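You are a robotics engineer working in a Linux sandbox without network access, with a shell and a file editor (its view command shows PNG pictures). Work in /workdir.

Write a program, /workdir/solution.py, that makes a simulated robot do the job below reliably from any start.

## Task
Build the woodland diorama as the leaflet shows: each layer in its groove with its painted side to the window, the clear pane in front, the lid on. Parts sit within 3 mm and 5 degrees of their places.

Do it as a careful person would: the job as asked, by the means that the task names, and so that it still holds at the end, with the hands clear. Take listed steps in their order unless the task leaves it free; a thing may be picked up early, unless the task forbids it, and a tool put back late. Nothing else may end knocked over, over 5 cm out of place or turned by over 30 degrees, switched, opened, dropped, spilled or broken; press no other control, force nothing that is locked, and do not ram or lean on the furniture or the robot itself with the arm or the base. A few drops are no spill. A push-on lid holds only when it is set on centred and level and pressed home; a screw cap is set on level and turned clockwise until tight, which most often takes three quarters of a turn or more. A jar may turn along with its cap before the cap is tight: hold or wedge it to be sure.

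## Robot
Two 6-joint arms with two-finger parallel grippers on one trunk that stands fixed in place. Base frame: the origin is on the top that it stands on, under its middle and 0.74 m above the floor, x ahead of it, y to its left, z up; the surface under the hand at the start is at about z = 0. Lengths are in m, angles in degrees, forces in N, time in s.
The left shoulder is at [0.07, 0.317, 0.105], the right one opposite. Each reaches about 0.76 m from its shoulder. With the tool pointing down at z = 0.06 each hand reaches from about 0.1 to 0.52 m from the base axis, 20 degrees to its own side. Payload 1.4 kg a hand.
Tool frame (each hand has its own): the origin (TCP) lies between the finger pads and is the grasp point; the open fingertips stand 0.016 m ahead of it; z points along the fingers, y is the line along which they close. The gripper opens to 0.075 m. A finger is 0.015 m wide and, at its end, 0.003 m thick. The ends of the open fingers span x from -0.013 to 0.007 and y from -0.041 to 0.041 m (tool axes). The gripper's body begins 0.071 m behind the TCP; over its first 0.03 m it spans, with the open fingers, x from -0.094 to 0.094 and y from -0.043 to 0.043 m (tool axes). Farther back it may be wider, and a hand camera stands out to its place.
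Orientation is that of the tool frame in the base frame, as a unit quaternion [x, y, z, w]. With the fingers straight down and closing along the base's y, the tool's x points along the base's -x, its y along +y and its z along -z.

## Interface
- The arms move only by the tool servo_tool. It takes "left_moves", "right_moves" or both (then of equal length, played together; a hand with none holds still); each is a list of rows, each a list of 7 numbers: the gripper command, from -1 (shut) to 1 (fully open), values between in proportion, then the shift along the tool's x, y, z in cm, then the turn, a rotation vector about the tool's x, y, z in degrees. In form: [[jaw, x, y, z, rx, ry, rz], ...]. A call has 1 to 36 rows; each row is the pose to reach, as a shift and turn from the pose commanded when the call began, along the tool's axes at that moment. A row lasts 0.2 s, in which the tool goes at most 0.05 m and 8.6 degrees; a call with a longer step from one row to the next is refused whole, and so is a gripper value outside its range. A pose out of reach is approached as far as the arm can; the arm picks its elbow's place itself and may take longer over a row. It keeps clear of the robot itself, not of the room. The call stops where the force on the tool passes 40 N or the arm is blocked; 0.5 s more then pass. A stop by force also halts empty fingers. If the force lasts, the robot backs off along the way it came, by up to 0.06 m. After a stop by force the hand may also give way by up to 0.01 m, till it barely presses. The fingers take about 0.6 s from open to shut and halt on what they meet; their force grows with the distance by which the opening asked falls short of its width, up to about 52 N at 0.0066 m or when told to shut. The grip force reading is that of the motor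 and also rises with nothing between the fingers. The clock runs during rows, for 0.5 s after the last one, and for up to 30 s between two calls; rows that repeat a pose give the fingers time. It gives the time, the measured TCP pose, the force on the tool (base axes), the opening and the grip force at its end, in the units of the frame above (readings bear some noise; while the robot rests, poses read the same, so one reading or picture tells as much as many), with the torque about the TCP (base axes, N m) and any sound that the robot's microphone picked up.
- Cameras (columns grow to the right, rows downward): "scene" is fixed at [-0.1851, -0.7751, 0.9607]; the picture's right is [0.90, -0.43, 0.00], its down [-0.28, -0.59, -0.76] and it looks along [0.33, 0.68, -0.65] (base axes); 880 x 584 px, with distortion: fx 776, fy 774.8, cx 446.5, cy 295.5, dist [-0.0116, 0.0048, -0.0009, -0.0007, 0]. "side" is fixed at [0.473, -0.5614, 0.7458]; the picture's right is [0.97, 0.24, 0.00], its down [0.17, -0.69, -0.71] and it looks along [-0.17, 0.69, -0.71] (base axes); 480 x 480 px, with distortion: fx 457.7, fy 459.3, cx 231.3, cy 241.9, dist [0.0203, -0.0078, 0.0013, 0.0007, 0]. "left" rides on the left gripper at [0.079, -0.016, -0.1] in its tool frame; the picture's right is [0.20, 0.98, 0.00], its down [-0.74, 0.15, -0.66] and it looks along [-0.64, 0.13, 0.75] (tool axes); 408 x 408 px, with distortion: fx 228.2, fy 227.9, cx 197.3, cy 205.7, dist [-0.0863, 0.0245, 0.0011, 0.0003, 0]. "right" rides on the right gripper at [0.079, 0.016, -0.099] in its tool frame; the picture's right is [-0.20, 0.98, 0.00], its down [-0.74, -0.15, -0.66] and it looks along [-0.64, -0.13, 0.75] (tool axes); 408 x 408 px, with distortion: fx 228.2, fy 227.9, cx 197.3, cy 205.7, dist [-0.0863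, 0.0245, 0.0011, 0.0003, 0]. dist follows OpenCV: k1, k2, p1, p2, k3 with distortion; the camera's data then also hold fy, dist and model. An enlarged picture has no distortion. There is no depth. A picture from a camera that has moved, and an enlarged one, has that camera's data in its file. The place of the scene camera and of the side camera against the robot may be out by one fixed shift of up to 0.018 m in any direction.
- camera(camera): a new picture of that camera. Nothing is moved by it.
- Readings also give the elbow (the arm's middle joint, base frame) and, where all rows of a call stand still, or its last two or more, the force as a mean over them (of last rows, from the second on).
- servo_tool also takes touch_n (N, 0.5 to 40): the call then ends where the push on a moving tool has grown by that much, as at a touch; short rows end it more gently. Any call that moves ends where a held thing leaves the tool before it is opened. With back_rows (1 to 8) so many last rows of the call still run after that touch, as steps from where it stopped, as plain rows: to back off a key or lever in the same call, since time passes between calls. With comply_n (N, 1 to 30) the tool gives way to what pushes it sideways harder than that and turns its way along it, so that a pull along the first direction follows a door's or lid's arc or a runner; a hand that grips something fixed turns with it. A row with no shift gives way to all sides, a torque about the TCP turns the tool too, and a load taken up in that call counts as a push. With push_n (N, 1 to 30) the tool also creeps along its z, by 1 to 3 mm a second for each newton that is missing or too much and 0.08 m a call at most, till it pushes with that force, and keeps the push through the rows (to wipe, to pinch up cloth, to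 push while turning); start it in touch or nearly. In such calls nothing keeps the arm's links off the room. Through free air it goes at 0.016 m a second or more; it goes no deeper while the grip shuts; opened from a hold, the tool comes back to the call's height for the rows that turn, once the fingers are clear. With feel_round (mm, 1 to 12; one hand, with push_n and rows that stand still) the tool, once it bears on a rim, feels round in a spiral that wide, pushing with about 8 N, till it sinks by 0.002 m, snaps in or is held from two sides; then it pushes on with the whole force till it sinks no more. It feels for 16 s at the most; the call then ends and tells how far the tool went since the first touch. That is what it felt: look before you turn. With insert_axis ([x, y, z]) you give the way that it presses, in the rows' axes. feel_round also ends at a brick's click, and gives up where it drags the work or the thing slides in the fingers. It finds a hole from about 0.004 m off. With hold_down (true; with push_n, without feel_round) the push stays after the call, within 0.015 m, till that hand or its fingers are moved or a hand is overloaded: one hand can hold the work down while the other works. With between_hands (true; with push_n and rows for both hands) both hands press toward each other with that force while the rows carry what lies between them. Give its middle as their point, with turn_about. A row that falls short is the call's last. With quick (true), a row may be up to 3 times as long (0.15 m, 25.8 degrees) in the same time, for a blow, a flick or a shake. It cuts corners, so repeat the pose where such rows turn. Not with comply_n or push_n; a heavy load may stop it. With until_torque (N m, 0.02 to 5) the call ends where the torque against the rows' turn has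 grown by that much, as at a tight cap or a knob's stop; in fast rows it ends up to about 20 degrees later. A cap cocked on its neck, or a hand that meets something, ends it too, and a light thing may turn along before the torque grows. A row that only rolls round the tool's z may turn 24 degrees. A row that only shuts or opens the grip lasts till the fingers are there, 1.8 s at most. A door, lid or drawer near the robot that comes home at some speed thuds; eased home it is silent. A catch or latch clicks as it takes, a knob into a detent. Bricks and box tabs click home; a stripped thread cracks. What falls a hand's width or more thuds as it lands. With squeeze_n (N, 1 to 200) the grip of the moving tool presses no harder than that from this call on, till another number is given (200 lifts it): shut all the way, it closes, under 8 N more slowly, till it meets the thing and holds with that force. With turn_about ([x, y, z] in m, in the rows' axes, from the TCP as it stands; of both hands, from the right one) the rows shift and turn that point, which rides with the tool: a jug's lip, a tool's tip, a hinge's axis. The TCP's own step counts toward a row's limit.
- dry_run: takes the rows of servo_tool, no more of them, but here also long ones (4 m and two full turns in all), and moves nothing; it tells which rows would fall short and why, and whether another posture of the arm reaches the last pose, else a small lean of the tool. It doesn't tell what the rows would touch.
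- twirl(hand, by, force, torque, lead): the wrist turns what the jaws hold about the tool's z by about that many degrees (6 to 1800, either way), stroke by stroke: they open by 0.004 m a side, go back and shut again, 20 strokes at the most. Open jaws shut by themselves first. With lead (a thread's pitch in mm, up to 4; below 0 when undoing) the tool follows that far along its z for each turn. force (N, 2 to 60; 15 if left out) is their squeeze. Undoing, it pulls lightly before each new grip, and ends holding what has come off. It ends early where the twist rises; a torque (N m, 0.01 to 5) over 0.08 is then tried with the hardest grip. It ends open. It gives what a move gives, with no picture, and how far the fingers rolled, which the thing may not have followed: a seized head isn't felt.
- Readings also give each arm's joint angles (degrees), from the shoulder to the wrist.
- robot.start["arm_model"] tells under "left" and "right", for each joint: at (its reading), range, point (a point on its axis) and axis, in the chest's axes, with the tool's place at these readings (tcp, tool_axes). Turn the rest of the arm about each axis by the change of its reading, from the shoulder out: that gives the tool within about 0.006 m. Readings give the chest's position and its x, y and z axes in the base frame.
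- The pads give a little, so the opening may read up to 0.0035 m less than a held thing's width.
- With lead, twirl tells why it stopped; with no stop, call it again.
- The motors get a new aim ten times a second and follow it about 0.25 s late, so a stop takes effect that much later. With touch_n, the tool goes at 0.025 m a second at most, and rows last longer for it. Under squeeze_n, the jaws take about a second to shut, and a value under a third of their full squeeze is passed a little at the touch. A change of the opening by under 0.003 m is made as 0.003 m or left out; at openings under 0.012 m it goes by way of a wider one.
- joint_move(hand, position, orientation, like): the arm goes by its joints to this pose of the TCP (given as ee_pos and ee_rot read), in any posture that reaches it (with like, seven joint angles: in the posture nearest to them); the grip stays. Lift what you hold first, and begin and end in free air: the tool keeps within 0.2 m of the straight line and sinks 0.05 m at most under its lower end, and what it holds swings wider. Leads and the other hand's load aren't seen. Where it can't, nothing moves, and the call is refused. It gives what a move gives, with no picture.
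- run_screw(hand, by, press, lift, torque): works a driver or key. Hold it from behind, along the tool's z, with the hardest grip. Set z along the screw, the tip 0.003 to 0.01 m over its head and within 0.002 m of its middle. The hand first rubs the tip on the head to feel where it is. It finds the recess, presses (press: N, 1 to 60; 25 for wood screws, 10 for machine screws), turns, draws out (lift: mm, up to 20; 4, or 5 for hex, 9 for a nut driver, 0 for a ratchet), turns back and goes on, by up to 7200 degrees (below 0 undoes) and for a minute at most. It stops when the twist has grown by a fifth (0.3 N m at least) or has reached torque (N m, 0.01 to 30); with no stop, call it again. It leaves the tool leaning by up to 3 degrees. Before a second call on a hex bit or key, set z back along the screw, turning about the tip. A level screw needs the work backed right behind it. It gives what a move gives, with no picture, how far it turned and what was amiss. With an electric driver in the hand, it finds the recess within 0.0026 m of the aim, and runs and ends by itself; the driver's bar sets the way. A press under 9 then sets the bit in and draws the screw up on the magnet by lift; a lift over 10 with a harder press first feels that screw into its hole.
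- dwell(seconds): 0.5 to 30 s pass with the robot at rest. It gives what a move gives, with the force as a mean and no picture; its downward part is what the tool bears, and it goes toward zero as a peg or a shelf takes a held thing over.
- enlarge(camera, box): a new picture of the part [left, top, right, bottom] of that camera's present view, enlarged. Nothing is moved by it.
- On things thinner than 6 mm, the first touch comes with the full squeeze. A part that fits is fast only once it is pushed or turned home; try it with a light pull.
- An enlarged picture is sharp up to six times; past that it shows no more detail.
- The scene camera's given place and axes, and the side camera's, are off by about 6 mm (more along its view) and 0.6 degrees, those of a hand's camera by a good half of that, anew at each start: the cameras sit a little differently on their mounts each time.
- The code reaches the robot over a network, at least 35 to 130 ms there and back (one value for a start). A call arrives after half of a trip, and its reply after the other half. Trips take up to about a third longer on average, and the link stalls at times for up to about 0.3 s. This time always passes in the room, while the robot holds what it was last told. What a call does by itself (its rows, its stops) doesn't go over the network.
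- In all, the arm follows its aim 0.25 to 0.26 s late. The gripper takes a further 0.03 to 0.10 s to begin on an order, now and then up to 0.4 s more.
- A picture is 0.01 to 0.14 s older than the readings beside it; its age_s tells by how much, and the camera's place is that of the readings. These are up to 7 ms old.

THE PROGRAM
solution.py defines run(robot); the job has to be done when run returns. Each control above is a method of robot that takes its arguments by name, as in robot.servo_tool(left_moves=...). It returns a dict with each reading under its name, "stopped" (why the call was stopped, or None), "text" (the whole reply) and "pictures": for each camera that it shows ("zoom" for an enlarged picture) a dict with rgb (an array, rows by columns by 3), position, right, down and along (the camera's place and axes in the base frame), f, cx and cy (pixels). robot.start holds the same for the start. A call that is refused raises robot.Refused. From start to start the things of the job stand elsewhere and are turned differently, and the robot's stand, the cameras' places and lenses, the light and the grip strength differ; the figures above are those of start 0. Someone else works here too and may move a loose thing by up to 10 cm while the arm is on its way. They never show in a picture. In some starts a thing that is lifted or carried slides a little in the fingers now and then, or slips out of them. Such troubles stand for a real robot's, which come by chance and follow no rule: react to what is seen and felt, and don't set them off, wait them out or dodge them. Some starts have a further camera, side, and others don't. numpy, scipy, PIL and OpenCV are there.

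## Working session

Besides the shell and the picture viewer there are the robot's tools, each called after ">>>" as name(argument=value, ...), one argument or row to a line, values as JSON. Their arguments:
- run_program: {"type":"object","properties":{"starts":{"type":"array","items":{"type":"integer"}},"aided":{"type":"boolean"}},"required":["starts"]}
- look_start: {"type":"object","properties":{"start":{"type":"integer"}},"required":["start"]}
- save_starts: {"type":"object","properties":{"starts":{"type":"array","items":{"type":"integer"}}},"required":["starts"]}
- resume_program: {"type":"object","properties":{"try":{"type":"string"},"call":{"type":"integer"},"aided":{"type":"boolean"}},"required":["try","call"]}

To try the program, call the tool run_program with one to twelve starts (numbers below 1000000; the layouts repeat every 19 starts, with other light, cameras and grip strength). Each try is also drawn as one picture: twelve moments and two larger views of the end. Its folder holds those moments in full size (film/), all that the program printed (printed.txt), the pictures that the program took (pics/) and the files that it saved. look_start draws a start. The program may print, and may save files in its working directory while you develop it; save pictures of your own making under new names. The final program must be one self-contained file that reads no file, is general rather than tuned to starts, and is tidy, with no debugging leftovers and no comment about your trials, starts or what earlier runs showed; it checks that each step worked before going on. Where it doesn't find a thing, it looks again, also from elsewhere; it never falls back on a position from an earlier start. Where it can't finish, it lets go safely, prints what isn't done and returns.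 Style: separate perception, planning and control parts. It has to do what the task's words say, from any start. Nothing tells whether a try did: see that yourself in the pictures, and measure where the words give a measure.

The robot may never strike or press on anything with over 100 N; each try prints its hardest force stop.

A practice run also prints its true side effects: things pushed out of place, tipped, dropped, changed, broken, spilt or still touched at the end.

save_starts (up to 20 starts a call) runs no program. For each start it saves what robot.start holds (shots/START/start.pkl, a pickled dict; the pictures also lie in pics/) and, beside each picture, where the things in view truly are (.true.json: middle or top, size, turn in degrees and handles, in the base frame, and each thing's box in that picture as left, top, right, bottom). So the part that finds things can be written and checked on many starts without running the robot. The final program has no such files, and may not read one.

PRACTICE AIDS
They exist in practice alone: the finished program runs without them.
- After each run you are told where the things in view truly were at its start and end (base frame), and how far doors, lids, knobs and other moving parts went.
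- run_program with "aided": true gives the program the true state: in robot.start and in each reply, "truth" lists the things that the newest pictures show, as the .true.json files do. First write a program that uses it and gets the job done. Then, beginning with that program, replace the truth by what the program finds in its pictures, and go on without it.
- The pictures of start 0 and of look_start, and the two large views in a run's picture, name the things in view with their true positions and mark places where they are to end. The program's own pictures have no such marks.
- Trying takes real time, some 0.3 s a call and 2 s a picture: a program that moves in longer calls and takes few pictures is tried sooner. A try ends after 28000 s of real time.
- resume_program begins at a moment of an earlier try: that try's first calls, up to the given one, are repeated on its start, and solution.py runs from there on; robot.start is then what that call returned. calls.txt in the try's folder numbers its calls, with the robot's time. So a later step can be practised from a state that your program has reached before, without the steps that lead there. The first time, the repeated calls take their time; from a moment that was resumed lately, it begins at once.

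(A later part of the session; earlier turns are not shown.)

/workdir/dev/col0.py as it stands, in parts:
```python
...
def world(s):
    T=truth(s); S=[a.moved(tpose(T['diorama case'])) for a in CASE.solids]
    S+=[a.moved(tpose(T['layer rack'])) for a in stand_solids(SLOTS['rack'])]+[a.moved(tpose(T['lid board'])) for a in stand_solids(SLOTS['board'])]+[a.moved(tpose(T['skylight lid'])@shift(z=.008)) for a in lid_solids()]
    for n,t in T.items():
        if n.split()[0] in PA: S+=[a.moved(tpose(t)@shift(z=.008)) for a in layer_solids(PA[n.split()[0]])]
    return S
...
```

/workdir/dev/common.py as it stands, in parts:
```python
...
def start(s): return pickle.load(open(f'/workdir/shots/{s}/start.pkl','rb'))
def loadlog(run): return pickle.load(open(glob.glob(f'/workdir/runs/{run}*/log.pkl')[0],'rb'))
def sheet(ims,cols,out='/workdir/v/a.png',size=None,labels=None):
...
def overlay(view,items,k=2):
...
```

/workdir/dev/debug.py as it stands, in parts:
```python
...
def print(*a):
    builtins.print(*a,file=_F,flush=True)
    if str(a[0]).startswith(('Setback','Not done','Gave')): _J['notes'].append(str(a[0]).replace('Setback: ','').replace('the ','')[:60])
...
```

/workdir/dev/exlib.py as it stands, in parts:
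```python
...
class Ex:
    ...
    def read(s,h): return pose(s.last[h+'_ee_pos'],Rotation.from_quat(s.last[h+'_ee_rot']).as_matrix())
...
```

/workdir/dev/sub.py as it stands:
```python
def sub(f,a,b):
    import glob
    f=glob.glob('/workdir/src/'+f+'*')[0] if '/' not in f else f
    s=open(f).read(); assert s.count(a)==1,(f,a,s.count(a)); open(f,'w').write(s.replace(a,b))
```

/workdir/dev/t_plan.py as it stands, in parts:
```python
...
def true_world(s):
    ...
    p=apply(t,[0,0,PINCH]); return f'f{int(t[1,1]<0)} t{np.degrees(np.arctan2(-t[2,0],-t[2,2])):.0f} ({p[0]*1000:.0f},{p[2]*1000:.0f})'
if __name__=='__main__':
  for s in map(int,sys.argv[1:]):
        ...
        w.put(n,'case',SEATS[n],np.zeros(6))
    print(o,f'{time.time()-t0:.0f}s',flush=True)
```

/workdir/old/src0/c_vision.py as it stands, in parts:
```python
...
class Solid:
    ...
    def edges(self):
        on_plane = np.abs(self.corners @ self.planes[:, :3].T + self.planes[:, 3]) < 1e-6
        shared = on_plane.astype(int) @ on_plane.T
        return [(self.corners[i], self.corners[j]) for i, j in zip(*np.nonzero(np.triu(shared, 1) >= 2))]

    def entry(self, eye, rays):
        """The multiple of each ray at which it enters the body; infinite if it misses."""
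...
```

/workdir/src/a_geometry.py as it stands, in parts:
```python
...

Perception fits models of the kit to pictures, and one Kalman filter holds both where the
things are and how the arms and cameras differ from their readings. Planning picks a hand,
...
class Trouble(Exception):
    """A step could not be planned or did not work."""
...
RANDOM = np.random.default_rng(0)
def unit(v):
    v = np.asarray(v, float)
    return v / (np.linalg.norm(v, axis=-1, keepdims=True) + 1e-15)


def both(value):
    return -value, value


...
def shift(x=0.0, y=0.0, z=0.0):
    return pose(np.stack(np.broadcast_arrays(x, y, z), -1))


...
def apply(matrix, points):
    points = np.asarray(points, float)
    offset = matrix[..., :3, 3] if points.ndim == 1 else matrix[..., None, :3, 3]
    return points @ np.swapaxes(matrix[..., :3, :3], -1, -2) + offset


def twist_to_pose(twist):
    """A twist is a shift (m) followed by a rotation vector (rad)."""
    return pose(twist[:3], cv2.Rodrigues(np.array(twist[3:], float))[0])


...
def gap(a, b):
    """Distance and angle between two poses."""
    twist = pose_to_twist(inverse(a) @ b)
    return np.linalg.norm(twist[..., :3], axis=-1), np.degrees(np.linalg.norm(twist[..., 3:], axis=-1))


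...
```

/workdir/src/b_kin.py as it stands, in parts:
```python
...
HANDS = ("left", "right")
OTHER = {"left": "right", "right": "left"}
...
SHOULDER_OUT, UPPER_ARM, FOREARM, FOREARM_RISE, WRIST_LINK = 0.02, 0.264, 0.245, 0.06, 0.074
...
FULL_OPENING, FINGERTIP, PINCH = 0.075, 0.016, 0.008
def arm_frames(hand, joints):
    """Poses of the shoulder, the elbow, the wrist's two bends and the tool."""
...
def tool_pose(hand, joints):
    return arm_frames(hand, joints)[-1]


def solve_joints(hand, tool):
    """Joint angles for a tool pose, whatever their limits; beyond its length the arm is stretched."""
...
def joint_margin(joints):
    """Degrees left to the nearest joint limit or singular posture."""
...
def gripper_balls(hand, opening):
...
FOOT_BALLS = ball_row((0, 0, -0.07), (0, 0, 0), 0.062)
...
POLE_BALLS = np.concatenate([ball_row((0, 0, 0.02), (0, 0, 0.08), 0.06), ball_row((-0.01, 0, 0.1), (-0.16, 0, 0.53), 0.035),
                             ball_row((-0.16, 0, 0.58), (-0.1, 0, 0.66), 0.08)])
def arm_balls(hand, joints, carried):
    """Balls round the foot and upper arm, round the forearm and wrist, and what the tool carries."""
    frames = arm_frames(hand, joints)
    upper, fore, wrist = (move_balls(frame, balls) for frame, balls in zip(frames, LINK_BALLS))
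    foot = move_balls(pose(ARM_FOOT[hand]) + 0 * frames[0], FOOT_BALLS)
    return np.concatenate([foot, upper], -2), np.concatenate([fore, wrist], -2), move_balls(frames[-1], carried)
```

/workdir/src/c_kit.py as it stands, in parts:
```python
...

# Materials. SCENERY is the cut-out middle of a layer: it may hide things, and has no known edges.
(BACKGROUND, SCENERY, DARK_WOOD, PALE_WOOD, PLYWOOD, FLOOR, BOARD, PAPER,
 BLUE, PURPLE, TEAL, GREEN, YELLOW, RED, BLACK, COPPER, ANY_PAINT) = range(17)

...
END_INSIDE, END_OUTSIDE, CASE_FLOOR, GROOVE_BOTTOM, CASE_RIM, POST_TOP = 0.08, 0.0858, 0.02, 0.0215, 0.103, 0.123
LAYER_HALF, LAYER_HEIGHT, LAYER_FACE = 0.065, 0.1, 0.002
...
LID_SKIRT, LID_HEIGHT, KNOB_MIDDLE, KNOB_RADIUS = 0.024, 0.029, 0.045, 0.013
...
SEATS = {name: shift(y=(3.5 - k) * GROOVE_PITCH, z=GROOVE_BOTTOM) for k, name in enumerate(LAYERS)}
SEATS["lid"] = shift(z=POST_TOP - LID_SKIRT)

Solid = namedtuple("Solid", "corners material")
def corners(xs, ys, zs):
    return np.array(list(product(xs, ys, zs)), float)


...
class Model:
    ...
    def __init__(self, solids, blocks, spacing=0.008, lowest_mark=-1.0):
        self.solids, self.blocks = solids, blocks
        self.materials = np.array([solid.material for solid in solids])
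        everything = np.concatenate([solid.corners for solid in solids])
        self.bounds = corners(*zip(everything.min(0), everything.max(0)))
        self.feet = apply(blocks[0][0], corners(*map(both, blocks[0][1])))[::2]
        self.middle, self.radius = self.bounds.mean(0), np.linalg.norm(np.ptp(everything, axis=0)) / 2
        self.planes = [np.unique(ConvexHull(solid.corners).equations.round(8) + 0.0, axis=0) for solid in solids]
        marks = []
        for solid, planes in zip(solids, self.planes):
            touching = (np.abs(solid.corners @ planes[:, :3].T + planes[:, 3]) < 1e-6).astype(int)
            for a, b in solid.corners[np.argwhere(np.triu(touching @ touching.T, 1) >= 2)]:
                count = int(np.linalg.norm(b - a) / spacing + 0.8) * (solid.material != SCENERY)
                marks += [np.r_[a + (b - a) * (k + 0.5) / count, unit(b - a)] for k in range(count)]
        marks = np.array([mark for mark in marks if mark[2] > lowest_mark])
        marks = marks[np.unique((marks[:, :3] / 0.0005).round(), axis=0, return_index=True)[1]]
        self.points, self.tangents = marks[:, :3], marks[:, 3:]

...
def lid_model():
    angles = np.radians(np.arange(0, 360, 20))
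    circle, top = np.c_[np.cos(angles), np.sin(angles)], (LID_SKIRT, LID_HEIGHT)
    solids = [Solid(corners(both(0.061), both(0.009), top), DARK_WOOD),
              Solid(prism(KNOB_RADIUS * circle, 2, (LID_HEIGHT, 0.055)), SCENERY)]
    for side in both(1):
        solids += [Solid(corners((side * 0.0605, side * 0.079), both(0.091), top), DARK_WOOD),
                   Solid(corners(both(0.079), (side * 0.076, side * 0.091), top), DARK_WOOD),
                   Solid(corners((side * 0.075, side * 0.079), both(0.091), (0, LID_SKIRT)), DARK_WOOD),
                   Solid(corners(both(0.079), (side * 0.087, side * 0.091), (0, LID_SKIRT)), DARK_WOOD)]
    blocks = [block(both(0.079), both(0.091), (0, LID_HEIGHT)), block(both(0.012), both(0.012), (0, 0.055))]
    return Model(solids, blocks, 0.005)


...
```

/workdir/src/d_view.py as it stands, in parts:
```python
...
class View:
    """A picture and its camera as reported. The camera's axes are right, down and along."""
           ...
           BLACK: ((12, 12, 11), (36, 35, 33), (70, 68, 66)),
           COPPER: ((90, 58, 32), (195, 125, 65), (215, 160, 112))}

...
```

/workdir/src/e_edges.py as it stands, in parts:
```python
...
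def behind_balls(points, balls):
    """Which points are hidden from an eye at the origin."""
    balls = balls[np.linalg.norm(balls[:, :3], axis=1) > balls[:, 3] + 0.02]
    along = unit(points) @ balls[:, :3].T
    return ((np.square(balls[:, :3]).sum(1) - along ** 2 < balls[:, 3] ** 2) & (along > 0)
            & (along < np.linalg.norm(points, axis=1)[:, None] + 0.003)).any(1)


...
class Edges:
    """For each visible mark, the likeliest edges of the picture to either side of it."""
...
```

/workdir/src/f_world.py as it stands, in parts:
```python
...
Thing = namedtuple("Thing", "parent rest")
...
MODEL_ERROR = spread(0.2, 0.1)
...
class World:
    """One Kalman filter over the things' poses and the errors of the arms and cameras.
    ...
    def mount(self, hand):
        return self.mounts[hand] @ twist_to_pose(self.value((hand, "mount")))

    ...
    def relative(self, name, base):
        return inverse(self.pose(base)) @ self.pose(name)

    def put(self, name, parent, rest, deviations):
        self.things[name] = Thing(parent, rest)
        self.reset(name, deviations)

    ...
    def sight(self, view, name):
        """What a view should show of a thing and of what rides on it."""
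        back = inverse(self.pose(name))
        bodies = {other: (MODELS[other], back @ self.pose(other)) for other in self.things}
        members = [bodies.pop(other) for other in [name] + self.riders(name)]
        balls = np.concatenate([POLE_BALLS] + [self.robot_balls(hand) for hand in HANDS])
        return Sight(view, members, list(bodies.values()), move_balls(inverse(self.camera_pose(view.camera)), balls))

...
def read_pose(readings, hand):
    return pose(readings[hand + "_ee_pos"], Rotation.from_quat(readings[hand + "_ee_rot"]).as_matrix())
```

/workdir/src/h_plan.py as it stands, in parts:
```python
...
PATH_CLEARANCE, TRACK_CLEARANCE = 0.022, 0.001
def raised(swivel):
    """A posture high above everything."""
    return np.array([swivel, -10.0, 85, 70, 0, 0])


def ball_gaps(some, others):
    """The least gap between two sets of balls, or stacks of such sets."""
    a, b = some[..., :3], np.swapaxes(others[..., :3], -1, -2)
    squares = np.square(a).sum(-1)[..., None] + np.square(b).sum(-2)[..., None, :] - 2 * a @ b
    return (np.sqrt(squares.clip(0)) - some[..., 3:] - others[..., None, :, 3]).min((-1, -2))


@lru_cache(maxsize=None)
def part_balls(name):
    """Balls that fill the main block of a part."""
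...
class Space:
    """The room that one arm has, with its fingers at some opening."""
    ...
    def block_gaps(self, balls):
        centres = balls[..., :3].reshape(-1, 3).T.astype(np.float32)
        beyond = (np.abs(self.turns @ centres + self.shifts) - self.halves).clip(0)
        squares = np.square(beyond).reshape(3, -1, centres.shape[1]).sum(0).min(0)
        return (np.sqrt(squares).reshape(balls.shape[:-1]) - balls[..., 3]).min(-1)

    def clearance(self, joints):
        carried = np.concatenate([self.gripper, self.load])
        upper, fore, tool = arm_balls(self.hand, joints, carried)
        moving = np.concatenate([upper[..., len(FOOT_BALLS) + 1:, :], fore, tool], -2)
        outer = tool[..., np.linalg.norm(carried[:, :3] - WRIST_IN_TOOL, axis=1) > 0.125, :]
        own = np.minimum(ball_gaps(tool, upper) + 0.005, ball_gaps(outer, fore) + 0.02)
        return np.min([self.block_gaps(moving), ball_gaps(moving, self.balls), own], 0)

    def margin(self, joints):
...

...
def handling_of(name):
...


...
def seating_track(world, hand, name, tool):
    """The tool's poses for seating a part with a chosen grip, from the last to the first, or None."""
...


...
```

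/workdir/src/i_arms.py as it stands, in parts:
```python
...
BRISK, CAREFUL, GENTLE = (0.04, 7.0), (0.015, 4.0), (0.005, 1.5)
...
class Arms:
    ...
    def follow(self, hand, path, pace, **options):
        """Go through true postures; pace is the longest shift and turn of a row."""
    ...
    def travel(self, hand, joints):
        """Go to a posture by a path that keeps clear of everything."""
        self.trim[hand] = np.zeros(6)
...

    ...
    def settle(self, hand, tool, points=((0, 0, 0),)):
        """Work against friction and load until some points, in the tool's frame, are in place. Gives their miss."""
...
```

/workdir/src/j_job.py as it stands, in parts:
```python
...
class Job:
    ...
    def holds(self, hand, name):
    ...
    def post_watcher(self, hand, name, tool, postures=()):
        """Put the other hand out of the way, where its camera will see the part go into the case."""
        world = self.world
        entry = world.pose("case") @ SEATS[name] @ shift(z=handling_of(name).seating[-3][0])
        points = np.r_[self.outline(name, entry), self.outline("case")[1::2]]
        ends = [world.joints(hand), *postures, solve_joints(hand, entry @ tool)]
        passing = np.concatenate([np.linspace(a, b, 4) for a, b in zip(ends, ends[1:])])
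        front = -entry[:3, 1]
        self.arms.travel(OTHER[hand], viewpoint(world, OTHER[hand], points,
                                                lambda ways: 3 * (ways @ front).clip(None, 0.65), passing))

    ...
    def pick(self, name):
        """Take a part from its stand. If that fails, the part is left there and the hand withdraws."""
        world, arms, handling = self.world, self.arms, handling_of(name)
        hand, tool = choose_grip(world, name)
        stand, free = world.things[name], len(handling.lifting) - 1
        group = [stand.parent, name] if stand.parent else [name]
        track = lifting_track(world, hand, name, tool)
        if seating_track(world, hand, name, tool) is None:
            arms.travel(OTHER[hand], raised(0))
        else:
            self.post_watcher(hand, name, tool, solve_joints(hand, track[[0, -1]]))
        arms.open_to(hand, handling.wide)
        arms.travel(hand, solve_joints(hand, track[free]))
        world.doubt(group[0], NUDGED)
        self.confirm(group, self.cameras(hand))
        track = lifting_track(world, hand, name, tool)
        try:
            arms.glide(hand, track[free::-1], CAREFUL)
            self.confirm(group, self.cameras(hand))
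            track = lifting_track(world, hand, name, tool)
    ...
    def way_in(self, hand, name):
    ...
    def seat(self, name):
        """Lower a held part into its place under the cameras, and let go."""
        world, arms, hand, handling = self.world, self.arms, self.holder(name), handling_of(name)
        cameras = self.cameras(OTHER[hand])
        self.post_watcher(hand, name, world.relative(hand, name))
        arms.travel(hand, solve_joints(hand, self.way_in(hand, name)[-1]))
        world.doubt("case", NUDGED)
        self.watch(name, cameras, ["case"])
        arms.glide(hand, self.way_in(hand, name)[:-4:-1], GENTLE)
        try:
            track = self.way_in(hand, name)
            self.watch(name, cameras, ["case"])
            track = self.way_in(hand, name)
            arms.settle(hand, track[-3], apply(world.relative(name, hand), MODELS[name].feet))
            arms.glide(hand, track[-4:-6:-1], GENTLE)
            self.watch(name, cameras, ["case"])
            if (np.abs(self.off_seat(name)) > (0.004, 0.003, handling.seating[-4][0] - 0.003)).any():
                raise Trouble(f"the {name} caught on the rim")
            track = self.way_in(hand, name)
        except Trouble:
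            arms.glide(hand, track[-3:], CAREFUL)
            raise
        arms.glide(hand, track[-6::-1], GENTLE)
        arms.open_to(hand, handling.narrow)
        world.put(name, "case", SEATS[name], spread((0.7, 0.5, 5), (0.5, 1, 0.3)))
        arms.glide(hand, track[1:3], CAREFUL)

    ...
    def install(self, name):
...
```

View /workdir/runs/011_start2/film.png

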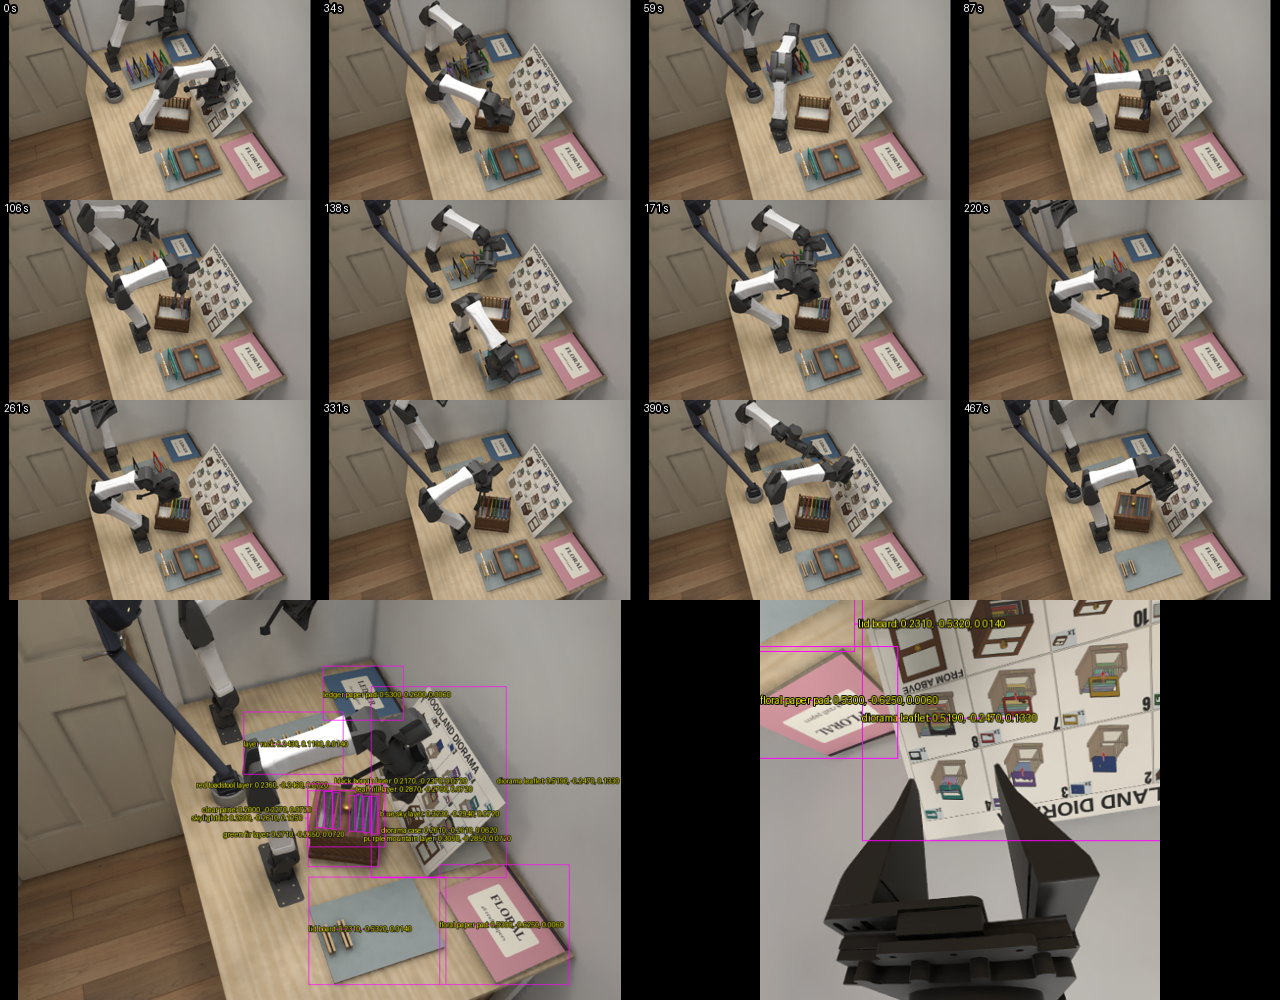

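```bash
cd /workdir && sed -n "/^pick \['clear/,\$p" runs/011_start2/debug.txt | cut -c1-130 | sed 's/lag \[[^]]*\]//'
```

```text
pick ['clear pane'] t=345.2 real=356 call=197
      call198 left rows18  strain 1.7 F [0.3, 0.0, 0.6] w 0.0133 
      call199 right rows2  strain 1.8 F [0.6, -0.1, 1.8] w 0.0364 
      call200 right rows28  strain 1.3 F [0.9, 0.1, -0.9] w 0.0364 
    fit#191 right board 0.68 n388 c0.69/503 [ 1.4 -0.1  0.  -0.1  0.  -0.3]
    fit#192 right clear pane 0.73 n121 c0.64/263 [-0.2 -0.5  0.  -0.3  0.  -0.1]
      call202 right rows8  strain 2.1 F [-0.1, 0.2, 0.4] w 0.0364 
    fit#193 right board 0.67 n327 c0.60/459 [0.2 0.5 0.8 0.  0.  0.2]
    fit#194 right clear pane 0.73 n116 c0.50/246 [-0.1  0.2  0.  -0.1  0.   0.3]
      call204 right rows3  strain 2.6 F [0.0, 0.2, 0.2] w 0.0364 
      call205 right rows3  strain 1.4 F [-0.2, 1.8, -0.6] w 0.0364 
  settled 1.1 in 2
      call206 right rows2  strain 0.5 F [-0.2, 1.7, -1.2] w 0.0031 
  grip right pinch [48.8  0.  87.8] z [0.0, -0.0, -1.0] w 0.0031 60.0
      call207 right rows10  strain 1.9 F [0.8, -0.7, -0.8] w 0.0031 
      call208 right rows6  strain 1.9 F [0.9, 2.9, -2.6] w 0.0031 
hand_over ['clear pane'] t=368.8 real=372 call=208
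      call209 left rows2  strain 1.2 F [-0.8, -0.2, -0.5] w 0.036 
      call210 left rows6  strain 2.3 F [0.0, -0.2, -1.2] w 0.036 
      call211 right rows24  strain 4.7 F [-0.4, -0.3, -0.1] w 0.0031 
      call212 left rows19  strain 1.9 F [0.5, -0.2, 1.4] w 0.036 
    fit#195 right clear pane 0.77 n83 c0.50/211 [-0.1  0.1  0.9  0.   0.  -0.1]
    fit#196 left clear pane 0.64 n137 c0.17/280 [ 0.   0.2 -5.4  0.4 -1.3 -0.8]
    fit#197 side clear pane 0.80 n110 c0.90/264 [-0.8 -1.7  0.7  0.   0.2  0.5]
  off seat [-276.5  151.3  170.5   41.4   36.6   52.5] in hand [ 0.1  0.1 -1.   0.1 -1.5  0.1]
      call216 left rows8  strain 3.4 F [-0.3, 1.8, -0.9] w 0.036 
    fit#198 right clear pane 0.78 n83 c0.52/219 [0.  0.1 0.9 0.  0.  0. ]
    fit#199 left clear pane 0.63 n131 c0.17/293 [ 2.8  0.9 -1.4  0.1 -1.5  0.1]
  off seat [-275.5  154.   170.1   42.1   35.3   51.9] in hand [ 2.8  0.1 -1.1  0.2 -3.1  0.2]
      call219 left rows3  strain 2.5 F [0.2, -0.2, 0.5] w 0.036 
      call220 left rows3  strain 1.9 F [0.9, -1.8, 1.0] w 0.036 
      call221 left rows3  strain 2.3 F [0.6, -1.5, 0.8] w 0.036 
  settled 0.7 in 3
      call222 left rows2  strain 2.3 F [1.7, -1.3, 0.7] w 0.0031 
  grip left pinch [-52.5   0.   87.3] z [0.94, -0.0, -0.34] w 0.0031 60.1
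      call223 right rows2  strain 4.4 F [1.0, -0.4, 0.7] w 0.036 
      call224 right rows8  strain 3.7 F [-0.2, 0.5, -0.9] w 0.036 
      call225 right rows16  strain 3.0 F [0.1, 0.1, -1.3] w 0.036 
seat ['clear pane'] t=397.4 real=401 call=225
      call226 right rows9  strain 3.1 F [0.4, 0.7, 1.0] w 0.036 
      call227 left rows20  strain 4.3 F [0.1, 0.4, 0.5] w 0.0031 
    fit#200 right case 0.70 n411 c0.40/1721 [ 2.6 -0.6 -1.1 -0.2 -0.2 -0.1]
    fit#201 right clear pane 0.81 n128 c0.95/271 [-3.1  2.5 -0.4  0.2  2.6  0.1]
    fit#202 left case 0.74 n376 c0.70/839 [ 2.8 -1.4  1.6 -0.1 -0.3 -0.2]
    fit#203 left clear pane 0.60 n105 c0.07/183 [ 0.1  0.1 -0.4 -0.1 -0.1 -0.1]
  off seat [ -6.8   0.8 110.9  -0.3   3.1   0.5] in hand [-1.7  0.  -0.1 -0.1  2.4 -0.1]
      call230 left rows12  strain 3.2 F [0.3, -0.4, -0.1] w 0.0031 
    fit#204 right case 0.70 n394 c0.40/1453 [-0.3  0.  -0.1 -0.1  0.   0. ]
    fit#205 right clear pane 0.81 n130 c0.97/273 [ 1.  -1.9 -1.3 -0.3  0.3 -0.1]
    fit#206 left case 0.71 n486 c0.77/1265 [-1.7 -0.1 -1.3 -0.3  0.   0.1]
    fit#207 left clear pane 0.54 n107 c0.05/205 [0.1 0.  0.2 0.1 0.  0. ]
  off seat [-0.6 -0.4 82.8  0.   0.8  0.4] in hand [-1.1  0.  -1.  -0.1  2.5 -0.2]
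      call233 left rows3  strain 4.4 F [-0.4, 0.8, -0.8] w 0.0031 
      call234 left rows3  strain 3.1 F [-1.9, 1.6, -1.2] w 0.0031 
  settled 1.5 in 2
      call235 left rows8  strain 1.9 F [-0.7, -0.8, 1.7] w 0.0031 
    fit#208 right case 0.73 n393 c0.51/1407 [-0.1  0.   0.1  0.   0.   0. ]
    fit#209 right clear pane 0.80 n129 c0.88/274 [-0.1 -0.1  1.1  0.  -0.1  0. ]
    fit#210 left case 0.73 n579 c0.84/1545 [-0.2 -0.5 -0.2  0.   0.   0. ]
    fit#211 left clear pane 0.55 n108 c0.06/180 [ 0.   0.1 -0.3  0.   0.   0. ]
  off seat [-0.8 -0.1 72.3 -0.1  0.2  0. ] in hand [-1.2  0.  -0.7 -0.1  2.3 -0.2]
      call238 left rows15  strain 2.1 F [0.4, -1.0, -0.1] w 0.0031 
      call239 left rows2  strain 1.6 F [-0.2, 1.1, 1.4] w 0.0133 
      call240 left rows7  strain 1.6 F [0.0, 0.0, -1.8] w 0.0133 
check_seated ['clear pane'] t=421.5 real=430 call=240
    fit#212 left case 0.68 n488 c0.81/2138 [0.2 0.4 0.9 0.  0.  0. ]
    fit#213 left clear pane 0.76 n132 c0.44/198 [ 0.2  0.  -0.1 -0.2 -0.3  0.1]
    fit#214 right case 0.78 n440 c0.72/1821 [-0.2  0.1  0.   0.   0.   0. ]
    fit#215 right clear pane 0.00 n0 c-1.00/0 [0. 0. 0. 0. 0. 0.]
    fit#216 scene case 0.72 n904 c0.75/1923 [-0.3  0.9  0.1 -0.1  0.  -0.1]
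    fit#217 scene clear pane 0.70 n68 c0.83/139 [ 0.1 -0.2  0.   0.   0.   0. ]
  SEATED clear pane [ 0.2 -0.1 -0.1 -0.2 -0.3  0. ]
pick ['lid'] t=421.5 real=432 call=243
      call244 left rows12  strain 2.4 F [-0.8, 0.0, -1.3] w 0.0133 
      call245 right rows2  strain 2.1 F [-0.1, 0.5, 0.9] w 0.0602 
      call246 right rows12  strain 3.5 F [-1.0, 1.3, -1.1] w 0.0602 
    fit#218 right board 0.61 n323 c0.71/394 [ 1.8  0.1 -0.2  0.   0.   0.1]
    fit#219 right lid 0.69 n238 c0.68/123 [ 0.1  0.2  0.1  0.  -0.1  0. ]
      call248 right rows8  strain 2.0 F [-0.3, 0.7, 0.0] w 0.0602 
    fit#220 right board 0.61 n245 c0.72/384 [-0.9  0.1 -0.1 -0.2  0.1  0.1]
    fit#221 right lid 0.73 n172 c0.68/119 [-0.4  0.5  0.1  0.  -0.1  0.1]
  settled 0.9 in 0
      call250 right rows2  strain 1.9 F [-2.2, 2.9, 0.6] w 0.0231 
  grip right pinch [ 0.4 -0.8 44.9] z [-0.13, 0.23, -0.97] w 0.0231 60.1
      call251 right rows10  strain 1.7 F [0.2, -1.2, -1.9] w 0.0231 
      call252 right rows6  strain 2.2 F [0.3, 1.0, -3.0] w 0.0231 
seat ['lid'] t=438.3 real=444 call=252
      call253 right rows21  strain 3.6 F [0.6, 0.4, -1.1] w 0.0231 
    fit#222 left case 0.66 n470 c0.60/1864 [-1.2 -2.2 -1.4 -0.1  0.1 -0.4]
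    fit#223 left lid 0.74 n204 c0.68/168 [-1.9 -1.5  2.2  0.2 -1.  -0.7]
    fit#224 right case 0.34 n360 c0.10/1750 [-1.1 -3.  -0.4 -0.4  0.1  0.1]
    fit#225 right lid 0.68 n219 c0.59/128 [ 1.2  1.5 -0.9 -0.2 -0.3  0.6]
    fit#226 scene case 0.49 n829 c0.50/1531 [ 0.3  0.7 -0.1  0.   0.   0. ]
    fit#227 scene lid 0.70 n285 c0.94/102 [ 2.4  3.6 -0.8  0.3 -0.2  0.3]
    fit#228 side case 0.62 n294 c0.18/709 [-1.  -1.4  0.2  0.1  0.  -0.1]
    fit#229 side lid 0.73 n168 c1.00/44 [-0.5 -0.3 -0.1  0.   0.  -0.1]
  off seat [ 1.1  4.1 52.7  0.2 -1.6 -0.2] in hand [ 0.   0.6  0.9  0.2 -1.2 -0.1]
      call258 right rows10  strain 2.5 F [0.4, -0.3, -1.1] w 0.0231 
    fit#230 left case 0.58 n400 c0.67/1081 [ 0.   0.4 -0.2  0.  -0.1  0.1]
    fit#231 left lid 0.71 n211 c0.62/160 [-1.  -0.7  0.3 -0.1  0.1  0.1]
    fit#232 right case 0.32 n301 c0.07/1677 [-0.2  0.2 -0.2 -0.1  0.  -0.1]
    fit#233 right lid 0.69 n219 c0.63/109 [ 0.5  0.3 -0.1 -0.1  0.  -0.1]
    fit#234 scene case 0.41 n726 c0.46/1513 [ 0.   0.3 -0.1  0.   0.   0. ]
    fit#235 scene lid 0.68 n276 c0.94/89 [ 0.5  0.3 -0.1  0.  -0.1  0.1]
    fit#236 side case 0.61 n158 c0.23/715 [-0.1 -0.3  0.1  0.   0.   0. ]
    fit#237 side lid 0.74 n147 c0.99/53 [-0.1 -0.3  0.   0.   0.  -0.1]
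  off seat [ 1.4 -1.2 32.  -0.3 -0.2  0. ] in hand [ 0.1  0.4  0.9  0.  -1.1 -0.1]
      call263 right rows3  strain 1.8 F [0.2, 0.2, -1.2] w 0.0231 
      call264 right rows3  strain 1.8 F [0.8, -0.2, -1.8] w 0.0231 
  settled 1.3 in 2
      call265 right rows7  strain 1.8 F [1.3, 1.0, -0.3] w 0.0231 
    fit#238 left case 0.48 n239 c0.57/918 [ 0.2  0.2  0.   0.  -0.1  0. ]
    fit#239 left lid 0.68 n219 c0.65/155 [-1.1 -0.3  0.   0.   0.2  0. ]
    fit#240 right case 0.33 n344 c0.07/1758 [ 0.2  0.  -0.2 -0.1  0.  -0.2]
    fit#241 right lid 0.68 n218 c0.66/112 [ 0.8  0.3  0.1  0.  -0.1  0. ]
    fit#242 scene case 0.40 n663 c0.45/1514 [ 0.   0.3 -0.1  0.   0.   0. ]
    fit#243 scene lid 0.69 n273 c0.95/76 [ 0.2 -0.1  0.1  0.  -0.1  0.2]
    fit#244 side case 0.59 n156 c0.25/662 [-0.1 -0.2  0.1  0.   0.   0. ]
    fit#245 side lid 0.69 n148 c0.96/56 [-0.2 -0.3 -0.1  0.   0.   0. ]
  off seat [ 0.6 -0.1 16.6 -0.2 -0.1 -0.1] in hand [ 0.   0.4  0.9  0.  -1.   0. ]
      call270 right rows8  strain 1.8 F [2.1, 1.2, 0.4] w 0.0231 
      call271 right rows2  strain 1.6 F [-0.7, -0.7, -1.5] w 0.0503 
      call272 right rows5  strain 1.9 F [-0.7, -0.1, -1.9] w 0.0503 
check_seated ['lid'] t=459.3 real=472 call=272
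    fit#246 left case 0.41 n486 c0.74/2781 [ 0.   0.3 -0.2  0.   0.   0. ]
    fit#247 left lid 0.62 n214 c0.82/121 [ 0.4 -0.4 -1.6 -0.4  0.  -0.1]
    fit#248 right case 0.48 n579 c0.27/2399 [ 0.1 -0.9 -0.3 -0.1 -0.1  0.1]
    fit#249 right lid 0.74 n189 c0.83/92 [-0.1 -0.7 -0.3  0.1  0.   0.3]
    fit#250 scene case 0.51 n847 c0.62/2434 [-0.1  0.4 -0.1  0.   0.   0. ]
    fit#251 scene lid 0.76 n234 c0.93/84 [ 0.3  0.1 -0.2  0.   0.   0.1]
    fit#252 side case 0.64 n264 c0.48/1181 [ 0.1 -0.1  0.   0.   0.  -0.1]
    fit#253 side lid 0.75 n94 c0.96/61 [ 0.2 -0.3 -0.3  0.   0.  -0.1]
  SEATED lid [ 0.3 -0.5 -1.9 -0.3  0.   0.1]
      call277 left rows19  strain 4.4 F [1.0, -0.2, 0.3] w 0.0133 
      call278 right rows9  strain 2.9 F [-1.4, -0.6, -1.5] w 0.0503 
left offset [-0.86, 0.34, -0.95, 1.32, 1.05, 4.61] sag [0.0, 0.03, 0.08, 0.27, 0.23, 0.03] slack [0.0, 0.01, -0.01, 0.24, 0.33, 0.
right offset [-0.95, -0.7, 0.69, 2.57, -0.24, 2.54] sag [0.0, 0.07, -0.1, 0.57, 0.17, 0.02] slack [0.0, 0.23, 0.01, 0.03, 0.42, 0.
```

```bash
cd /workdir/dev && export OMP_NUM_THREADS=1 OPENBLAS_NUM_THREADS=1; cat >> common.py <<'E'
def restore(L,snap):
    w=World(L['start']); w.mean=snap['mean'].copy(); w.cov=snap['cov'].astype(float); w.places=dict(snap['places']); w.things={k:Thing(*v) for k,v in snap['things'].items()}
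    w.motors=dict(snap['motors']); w.opening=dict(snap['opening']); w.missing=set(snap.get('missing',())); return w
def logview(d):
    p=d['pose']; return View(d['camera'],dict(rgb=cv2.imdecode(d['jpg'],1),right=p[:3,0],down=p[:3,1],along=p[:3,2],position=p[:3,3],f=d['focal'][0],fy=d['focal'][1],cx=d['centre'][0],cy=d['centre'][1],dist=d['dist']),d['cast'])
def drawfit(w,view,name,P,k=1):
    e=Edges(w.sight(view,name),P,np.diag(MODEL_ERROR**2))
    if e.count<8: return overlay(view,[],k)
    e.settle(np.zeros((1,6)),np.zeros(6),np.diag(MODEL_ERROR**-2.)*100)
    return overlay(view,[(e.pixels,e.along,e.sure)],k)
E
cat > show.py <<'E'
# show.py run idx... : overlays of logged fits (suffix r = raw)
from common import *
L=loadlog(sys.argv[1]); ims=[]
for a in sys.argv[2:]:
    e=L['log'][int(a.rstrip('r'))]; w=restore(L,e['world']); v=logview(e['view'])
    ims.append(overlay(v,[],1) if a.endswith('r') else drawfit(w,v,e['name'],e['fit'][0]))
sheet(ims,min(3,len(ims)) if len(ims)!=4 else 2,size=400,labels=sys.argv[2:])
E
python3 show.py 011_start2 196 199r 207r 205 233 231
```

```text
(no output)
```

View /workdir/v/a.png

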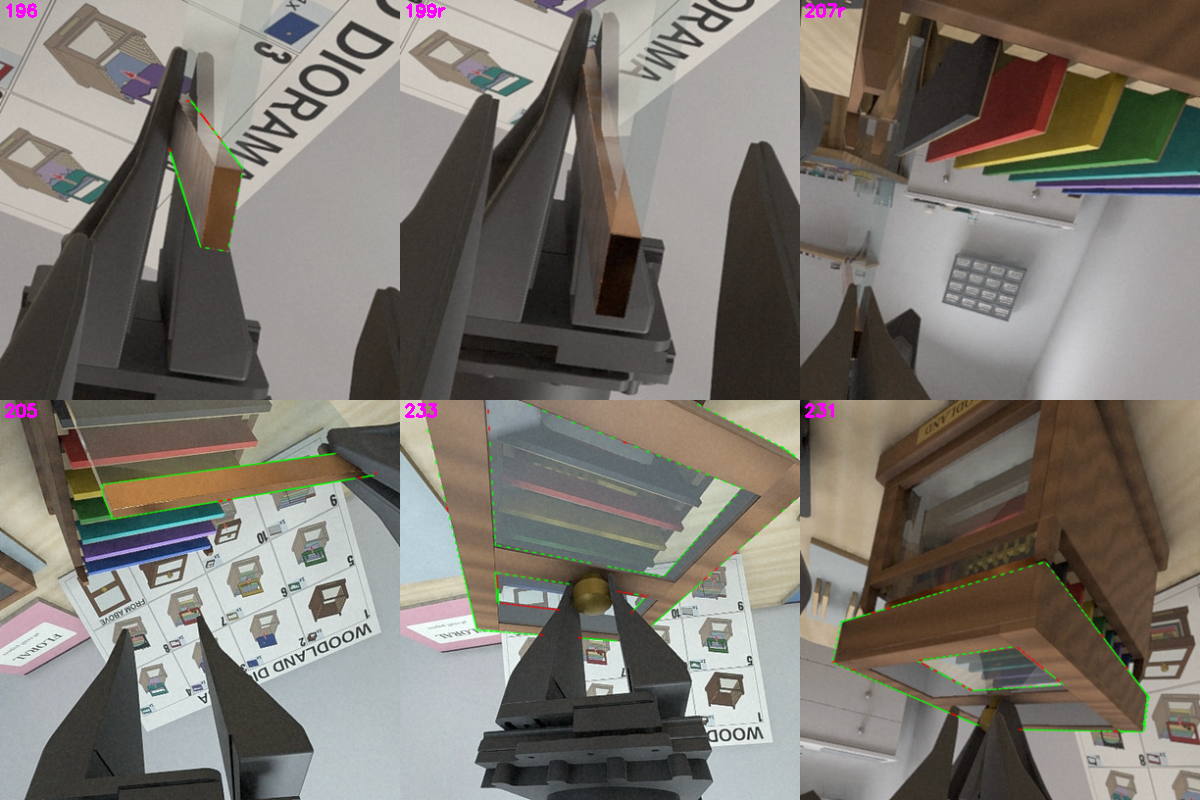

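```bash
cd /workdir/dev && python3 - <<'E'
from sub import sub
sub('c_','''# Materials. SCENERY is the cut-out middle of a layer: it may hide things, and has no known edges.
(BACKGROUND, SCENERY, DARK_WOOD, PALE_WOOD, PLYWOOD, FLOOR, BOARD, PAPER,
 BLUE, PURPLE, TEAL, GREEN, YELLOW, RED, BLACK, COPPER, ANY_PAINT) = range(17)''','''# Materials. BACKGROUND may have any colour, and stands for tinted glass too. SCENERY is the
# cut-out middle of a layer: it may hide things, and has no known edges.
(BACKGROUND, SCENERY, DARK_WOOD, PALE_WOOD, PLYWOOD, FLOOR, BOARD, PAPER,
 BLUE, PURPLE, TEAL, GREEN, YELLOW, RED, BLACK, COPPER, ANY_PAINT) = range(17)''')
sub('c_',"* (solid.material != SCENERY)","* (solid.material > SCENERY)")
sub('c_','''    solids = [Solid(corners(both(0.061), both(0.009), top), DARK_WOOD),
''','''    solids = [Solid(corners(both(0.061), both(0.009), top), DARK_WOOD),
              Solid(corners(both(0.061), both(0.077), (0.0255, 0.0265)), BACKGROUND),
''')
sub('c_','SEATS["lid"] = shift(z=POST_TOP - LID_SKIRT)','SEATS["lid"] = shift(z=GROOVE_BOTTOM + LAYER_HEIGHT - LID_SKIRT)')
sub('d_',"(215, 160, 112))}","(215, 160, 112), (175, 158, 148))}")
s=open('../src/h_plan.py').read()
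s=s[:s.index('@lru_cache(maxsize=None)\ndef sample_postures')]+'''def skeleton(hand, joints):
    """A few points along an arm."""
    shoulder, elbow, pitch, _, tool = arm_frames(hand, joints)
    return np.concatenate([apply(shoulder, [(0, 0, 0.16), (0, 0, UPPER_ARM)]), apply(elbow, [(0.12, 0, FOREARM_RISE)]),
                           apply(pitch, [(0, 0, 0), (WRIST_LINK, 0, 0.05)]), apply(tool, [(0, 0, -0.1), (0, 0, -0.02)])], -2)


@lru_cache(maxsize=None)
def sample_postures(hand):
    joints = RANDOM.uniform((-100, -70, 40, 0, -70, -110), (100, 40, 165, 82, 70, 110), (40000, 6))
    return joints[(joint_margin(joints) > 6) & (tool_pose(hand, joints)[:, 2, 3] > 0.14)]


def viewpoint(world, hand, points, liking, partner_postures=()):
    """A posture from which a hand's camera sees some points.

    liking rates the directions from the points to the camera. The other arm is about to go
    through partner_postures, and will be in the last of them while the camera looks.
    """
    other, view = OTHER[hand], world.cameras[hand]
    joints = np.r_[[world.joints(hand)], sample_postures(hand)]
    cameras = tool_pose(hand, joints) @ world.mount(hand)
    pixels = view.pixels((points - cameras[:, None, :3, 3]) @ cameras[:, :3, :3])
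    shown = view.holds(pixels, 15) & (pixels[..., 1] < 0.7 * view.size[1])
    away = cameras[:, :3, 3] - points.mean(0)
    stops = np.array([world.joints(other), *partner_postures])
    passing = np.concatenate([stops] + [np.linspace(a, b, 6) for a, b in zip(stops, stops[1:])])
    room = cKDTree(skeleton(other, passing).reshape(-1, 3)).query(skeleton(hand, joints))[0].min(1)
    merit = (liking(unit(away)) - 4 * np.abs(np.linalg.norm(away, axis=1) - 0.3) - 60 * (0.19 - room).clip(0)
             - np.linalg.norm(joints - joints[0], axis=1) / 400)
    merit[0] += 0.3
    partner = np.concatenate(arm_balls(other, stops, gripper_balls(other, 0.03)[::2]), -2)
    space = Space(world, hand, FULL_OPENING, partner=partner.reshape(-1, 4))
    best, best_merit = None, -np.inf
    for index in np.argsort(-merit - 4 * shown.mean(1)):
        if merit[index] + 4 * shown[index].mean() <= best_merit:
            break
        eye = cameras[index, :3, 3]
        balls = np.concatenate([partner[-1], POLE_BALLS, *arm_balls(hand, joints[index], space.gripper)])
        total = merit[index] + 4 * (shown[index] & ~behind_balls(points - eye, balls - (*eye, 0))).mean()
        if total > best_merit and space.clearance(joints[index]) > (0.032 if index else PATH_CLEARANCE):
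            best, best_merit = joints[index], total
    if best is None:
        raise Trouble(f"the {hand} hand has nowhere to look from")
    return best
'''
open('../src/h_plan.py','w').write(s)
sub('j_','''        ends = [world.joints(hand), *postures, solve_joints(hand, entry @ tool)]
        passing = np.concatenate([np.linspace(a, b, 4) for a, b in zip(ends, ends[1:])])
        front = -entry[:3, 1]
        self.arms.travel(OTHER[hand], viewpoint(world, OTHER[hand], points,
                                                lambda ways: 3 * (ways @ front).clip(None, 0.65), passing))''','''        track, front = seating_track(world, hand, name, tool), -entry[:3, 1]
        postures = [*postures, *(() if track is None else solve_joints(hand, track[[-1, 0, -3]]))]
        self.arms.travel(OTHER[hand], viewpoint(world, OTHER[hand], points,
                                                lambda ways: 3 * (ways @ front).clip(None, 0.65), postures))''')
sub('j_','''        if seating_track(world, hand, name, tool) is None:
            arms.travel(OTHER[hand], raised(0))
        else:
            self.post_watcher(hand, name, tool, solve_joints(hand, track[[0, -1]]))
''','''        self.post_watcher(hand, name, tool, solve_joints(hand, track[[0, -1]]))
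''')
sub('j_','''        self.post_watcher(hand, name, world.relative(hand, name))
        arms.travel(hand, solve_joints(hand, self.way_in(hand, name)[-1]))
''','''        self.post_watcher(hand, name, world.relative(hand, name))
        arms.travel(hand, solve_joints(hand, self.way_in(hand, name)[-1]))
        self.post_watcher(hand, name, world.relative(hand, name))
''')
E
cat > t_dry.py <<'E'
# dry run of the whole job on the true layout with an ideal robot and no vision: checks the planning
from t_plan import *
import common, traceback
G=vars(common)
class FakeRobot:
    class Refused(Exception): pass
    def __init__(s,st): s.start=st; s.r={k:v for k,v in st.items() if k!='pictures'}; s.r['stopped']=None; s.p={h:read_pose(st,h) for h in HANDS}; s.rows=0; s.thick=0
    def servo_tool(s,**k):
        for h in HANDS:
            if h+'_moves' in k:
                rows=np.array(k[h+'_moves']); s.rows+=len(rows)+3
                P=np.array([np.eye(4)]+[twist_to_pose(np.r_[r[1:4]/100,np.radians(r[4:])]) for r in rows]); d,a=gap(P[:-1],P[1:])
                assert d.max()<.05 and a.max()<8.6,(d.max(),a.max())
                s.p[h]=s.p[h]@P[-1]; s.r[h+'_ee_pos']=s.p[h][:3,3]; s.r[h+'_ee_rot']=Rotation.from_matrix(s.p[h][:3,:3]).as_quat()
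                s.r[h+'_width']=max((rows[-1,0]+1)/2*.075,s.thick*(rows[-1,0]<-.99))
        return dict(s.r)
def dry(s,jiggle=0,seed=0):
    R=FakeRobot(start(s)); j=Job(R); w=true_world(s); vars(j.world).update(vars(w)); w=j.world; w.missing=set()
    rg=np.random.default_rng(seed)
    if jiggle:
        for h in HANDS: w.mean[w.places[h,'offset']]=rg.normal(size=6)*[1,1,1.2,2,2,2]; w.mean[w.places[h,'sag']]=[0,.05,.1,.5,.2,0]
    j.eyes.look=lambda names,*a,**k:[True]*len(names)
    for h in HANDS: j.arms.follow(h,[raised(w.joints(h)[0])],BRISK)
    o=f'{s:2d}'; t0=time.time(); ho=j.hand_over; n=[0]
    def count(name): n[0]+=1; ho(name)
    j.hand_over=count
    for name in SEATS:
        R.thick=handling_of(name).width-.001; r0=R.rows; n[0]=0
        try: j.install(name); o+=f' {R.rows-r0}'+'H'*n[0]
        except Trouble as e:
            o+=f' [{name}: {e} @{[f.name for f in traceback.extract_tb(e.__traceback__)][2:5]}]'; w.put(name,'case',SEATS[name],np.zeros(6))
    print(o,f'{time.time()-t0:.0f}s',flush=True)
if __name__=='__main__':
    for s in map(int,sys.argv[2:]): dry(s,int(sys.argv[1]),s+100*int(sys.argv[1]))
E
cat > dry.sh <<'E'
export OMP_NUM_THREADS=1 OPENBLAS_NUM_THREADS=1; cd /workdir/dev
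python3 t_dry.py $1 0 1 2 3 5 6 7 8 9 > /tmp/p1.txt 2>&1 &
python3 t_dry.py $1 10 11 12 13 14 15 16 17 18 > /tmp/p2.txt 2>&1; wait; cat /tmp/p1.txt /tmp/p2.txt
E
sh dry.sh 1
```

```text
 0 182 227 155 208 193 181 197 163 145 16s
 1 191 210 210 201 234 188 205 251 147 14s
 2 206 216 181 197 205 217 192 344H 172 12s
 3 191 165 192 176 168 150 168 180 155 11s
 5 176 211 177 198 172 170 164 316H 151 10s
 6 179 191 167 179 199 177 192 162 145 12s
 7 167 206 173 209 181 171 331H 343H 151 9s
 8 199 312H 159 294H 209 214 192 164 146 12s
 9 172 190 186 174 153 152 197 162 154 9s
10 175 201 153 195 219 201 192 170 134 15s
11 168 196 185 190 158 160 200 352H 146 11s
12 183 214 169 189 190 167 164 195 142 13s
13 320H 185 170 303H 324H 315H 338H 167 158 11s
14 183 174 191 192 165 160 182 191 152 11s
15 192 205 203 201 218 182 171 203 151 11s
16 177 192 175 329H 187 169 200 170 138 11s
17 178 224 188 202 225 204 159 332H 172 12s
18 178 215 [teal layer: the arm has no free path @['pick', 'travel', 'path']] 182 163 174 157 311H 149 11s
```

```bash
cd /workdir/dev && export OMP_NUM_THREADS=1 OPENBLAS_NUM_THREADS=1; cat > t_dry2.py <<'E'
from t_dry import *
op=Space.path
def path(s,a,b):
    t=time.time()
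    try:
        r=op(s,a,b)
        if time.time()-t>1.5: print('slow',s.hand,a.round(),b.round(),len(r),time.time()-t)
        return r
    except Trouble:
        print(s.hand,a.round(),b.round(),'other',s.world.joints(OTHER[s.hand]).round(),s.clearance(np.array([a,b])),s.margin(np.array([a,b])),time.time()-t)
        for q in np.linspace(a,b,8):
            carried=np.concatenate([s.gripper,s.load]); u,f,t=arm_balls(s.hand,q,carried); m=np.concatenate([u[len(FOOT_BALLS)+1:],f,t])
            print(q.round(),tool_pose(s.hand,q)[:3,3].round(2),[round(float(x),3) for x in (s.block_gaps(m),ball_gaps(m,POLE_BALLS),ball_gaps(m,s.balls),ball_gaps(t,u),s.clearance(q))])
        raise
Space.path=path
for s in map(int,sys.argv[2:]): dry(s,int(sys.argv[1]),s+100*int(sys.argv[1]))
E
python3 t_dry2.py 1 10 11 12 13 14 15 16 17 18 | tail -14
```

```text
14 183 174 191 192 165 160 182 191 152 11s
15 192 205 203 201 218 182 171 203 151 10s
16 177 192 175 329H 187 169 200 170 138 11s
17 178 224 188 202 225 204 159 332H 172 12s
left [-67. -14. 125.  18.   3. -24.] [-79.  60.  48. -11.  -1.   0.] other [-20. -45. 103.  37. -18. -43.] [0.0384 0.0137] [50.4593 19.6434] 2.209456205368042
[-67. -14. 125.  18.   3. -24.] [ 0.19 -0.04  0.14] [0.038, 0.044, 0.044, 0.161, 0.038]
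[-69.  -4. 114.  14.   2. -21.] [ 0.21 -0.1   0.17] [0.049, 0.053, 0.053, 0.214, 0.049]
[-70.   7. 103.  10.   2. -17.] [ 0.22 -0.16  0.18] [0.059, 0.077, 0.077, 0.219, 0.059]
[-72.  17.  92.   6.   1. -14.] [ 0.22 -0.22  0.19] [0.042, 0.11, 0.11, 0.22, 0.042]
[-74.  28.  81.   2.   1. -10.] [ 0.22 -0.28  0.19] [0.01, 0.139, 0.081, 0.222, 0.01]
[-76.  39.  70.  -3.   0.  -7.] [ 0.22 -0.33  0.18] [0.013, 0.121, 0.042, 0.223, 0.013]
[-77.  49.  59.  -7.  -0.  -3.] [ 0.21 -0.38  0.17] [0.011, 0.096, 0.018, 0.223, 0.011]
[-79.  60.  48. -11.  -1.   0.] [ 0.2  -0.42  0.15] [0.021, 0.071, 0.014, 0.223, 0.014]
18 178 215 [teal layer: the arm has no free path @['pick', 'travel', 'path']] 182 163 174 157 311H 149 10s
```

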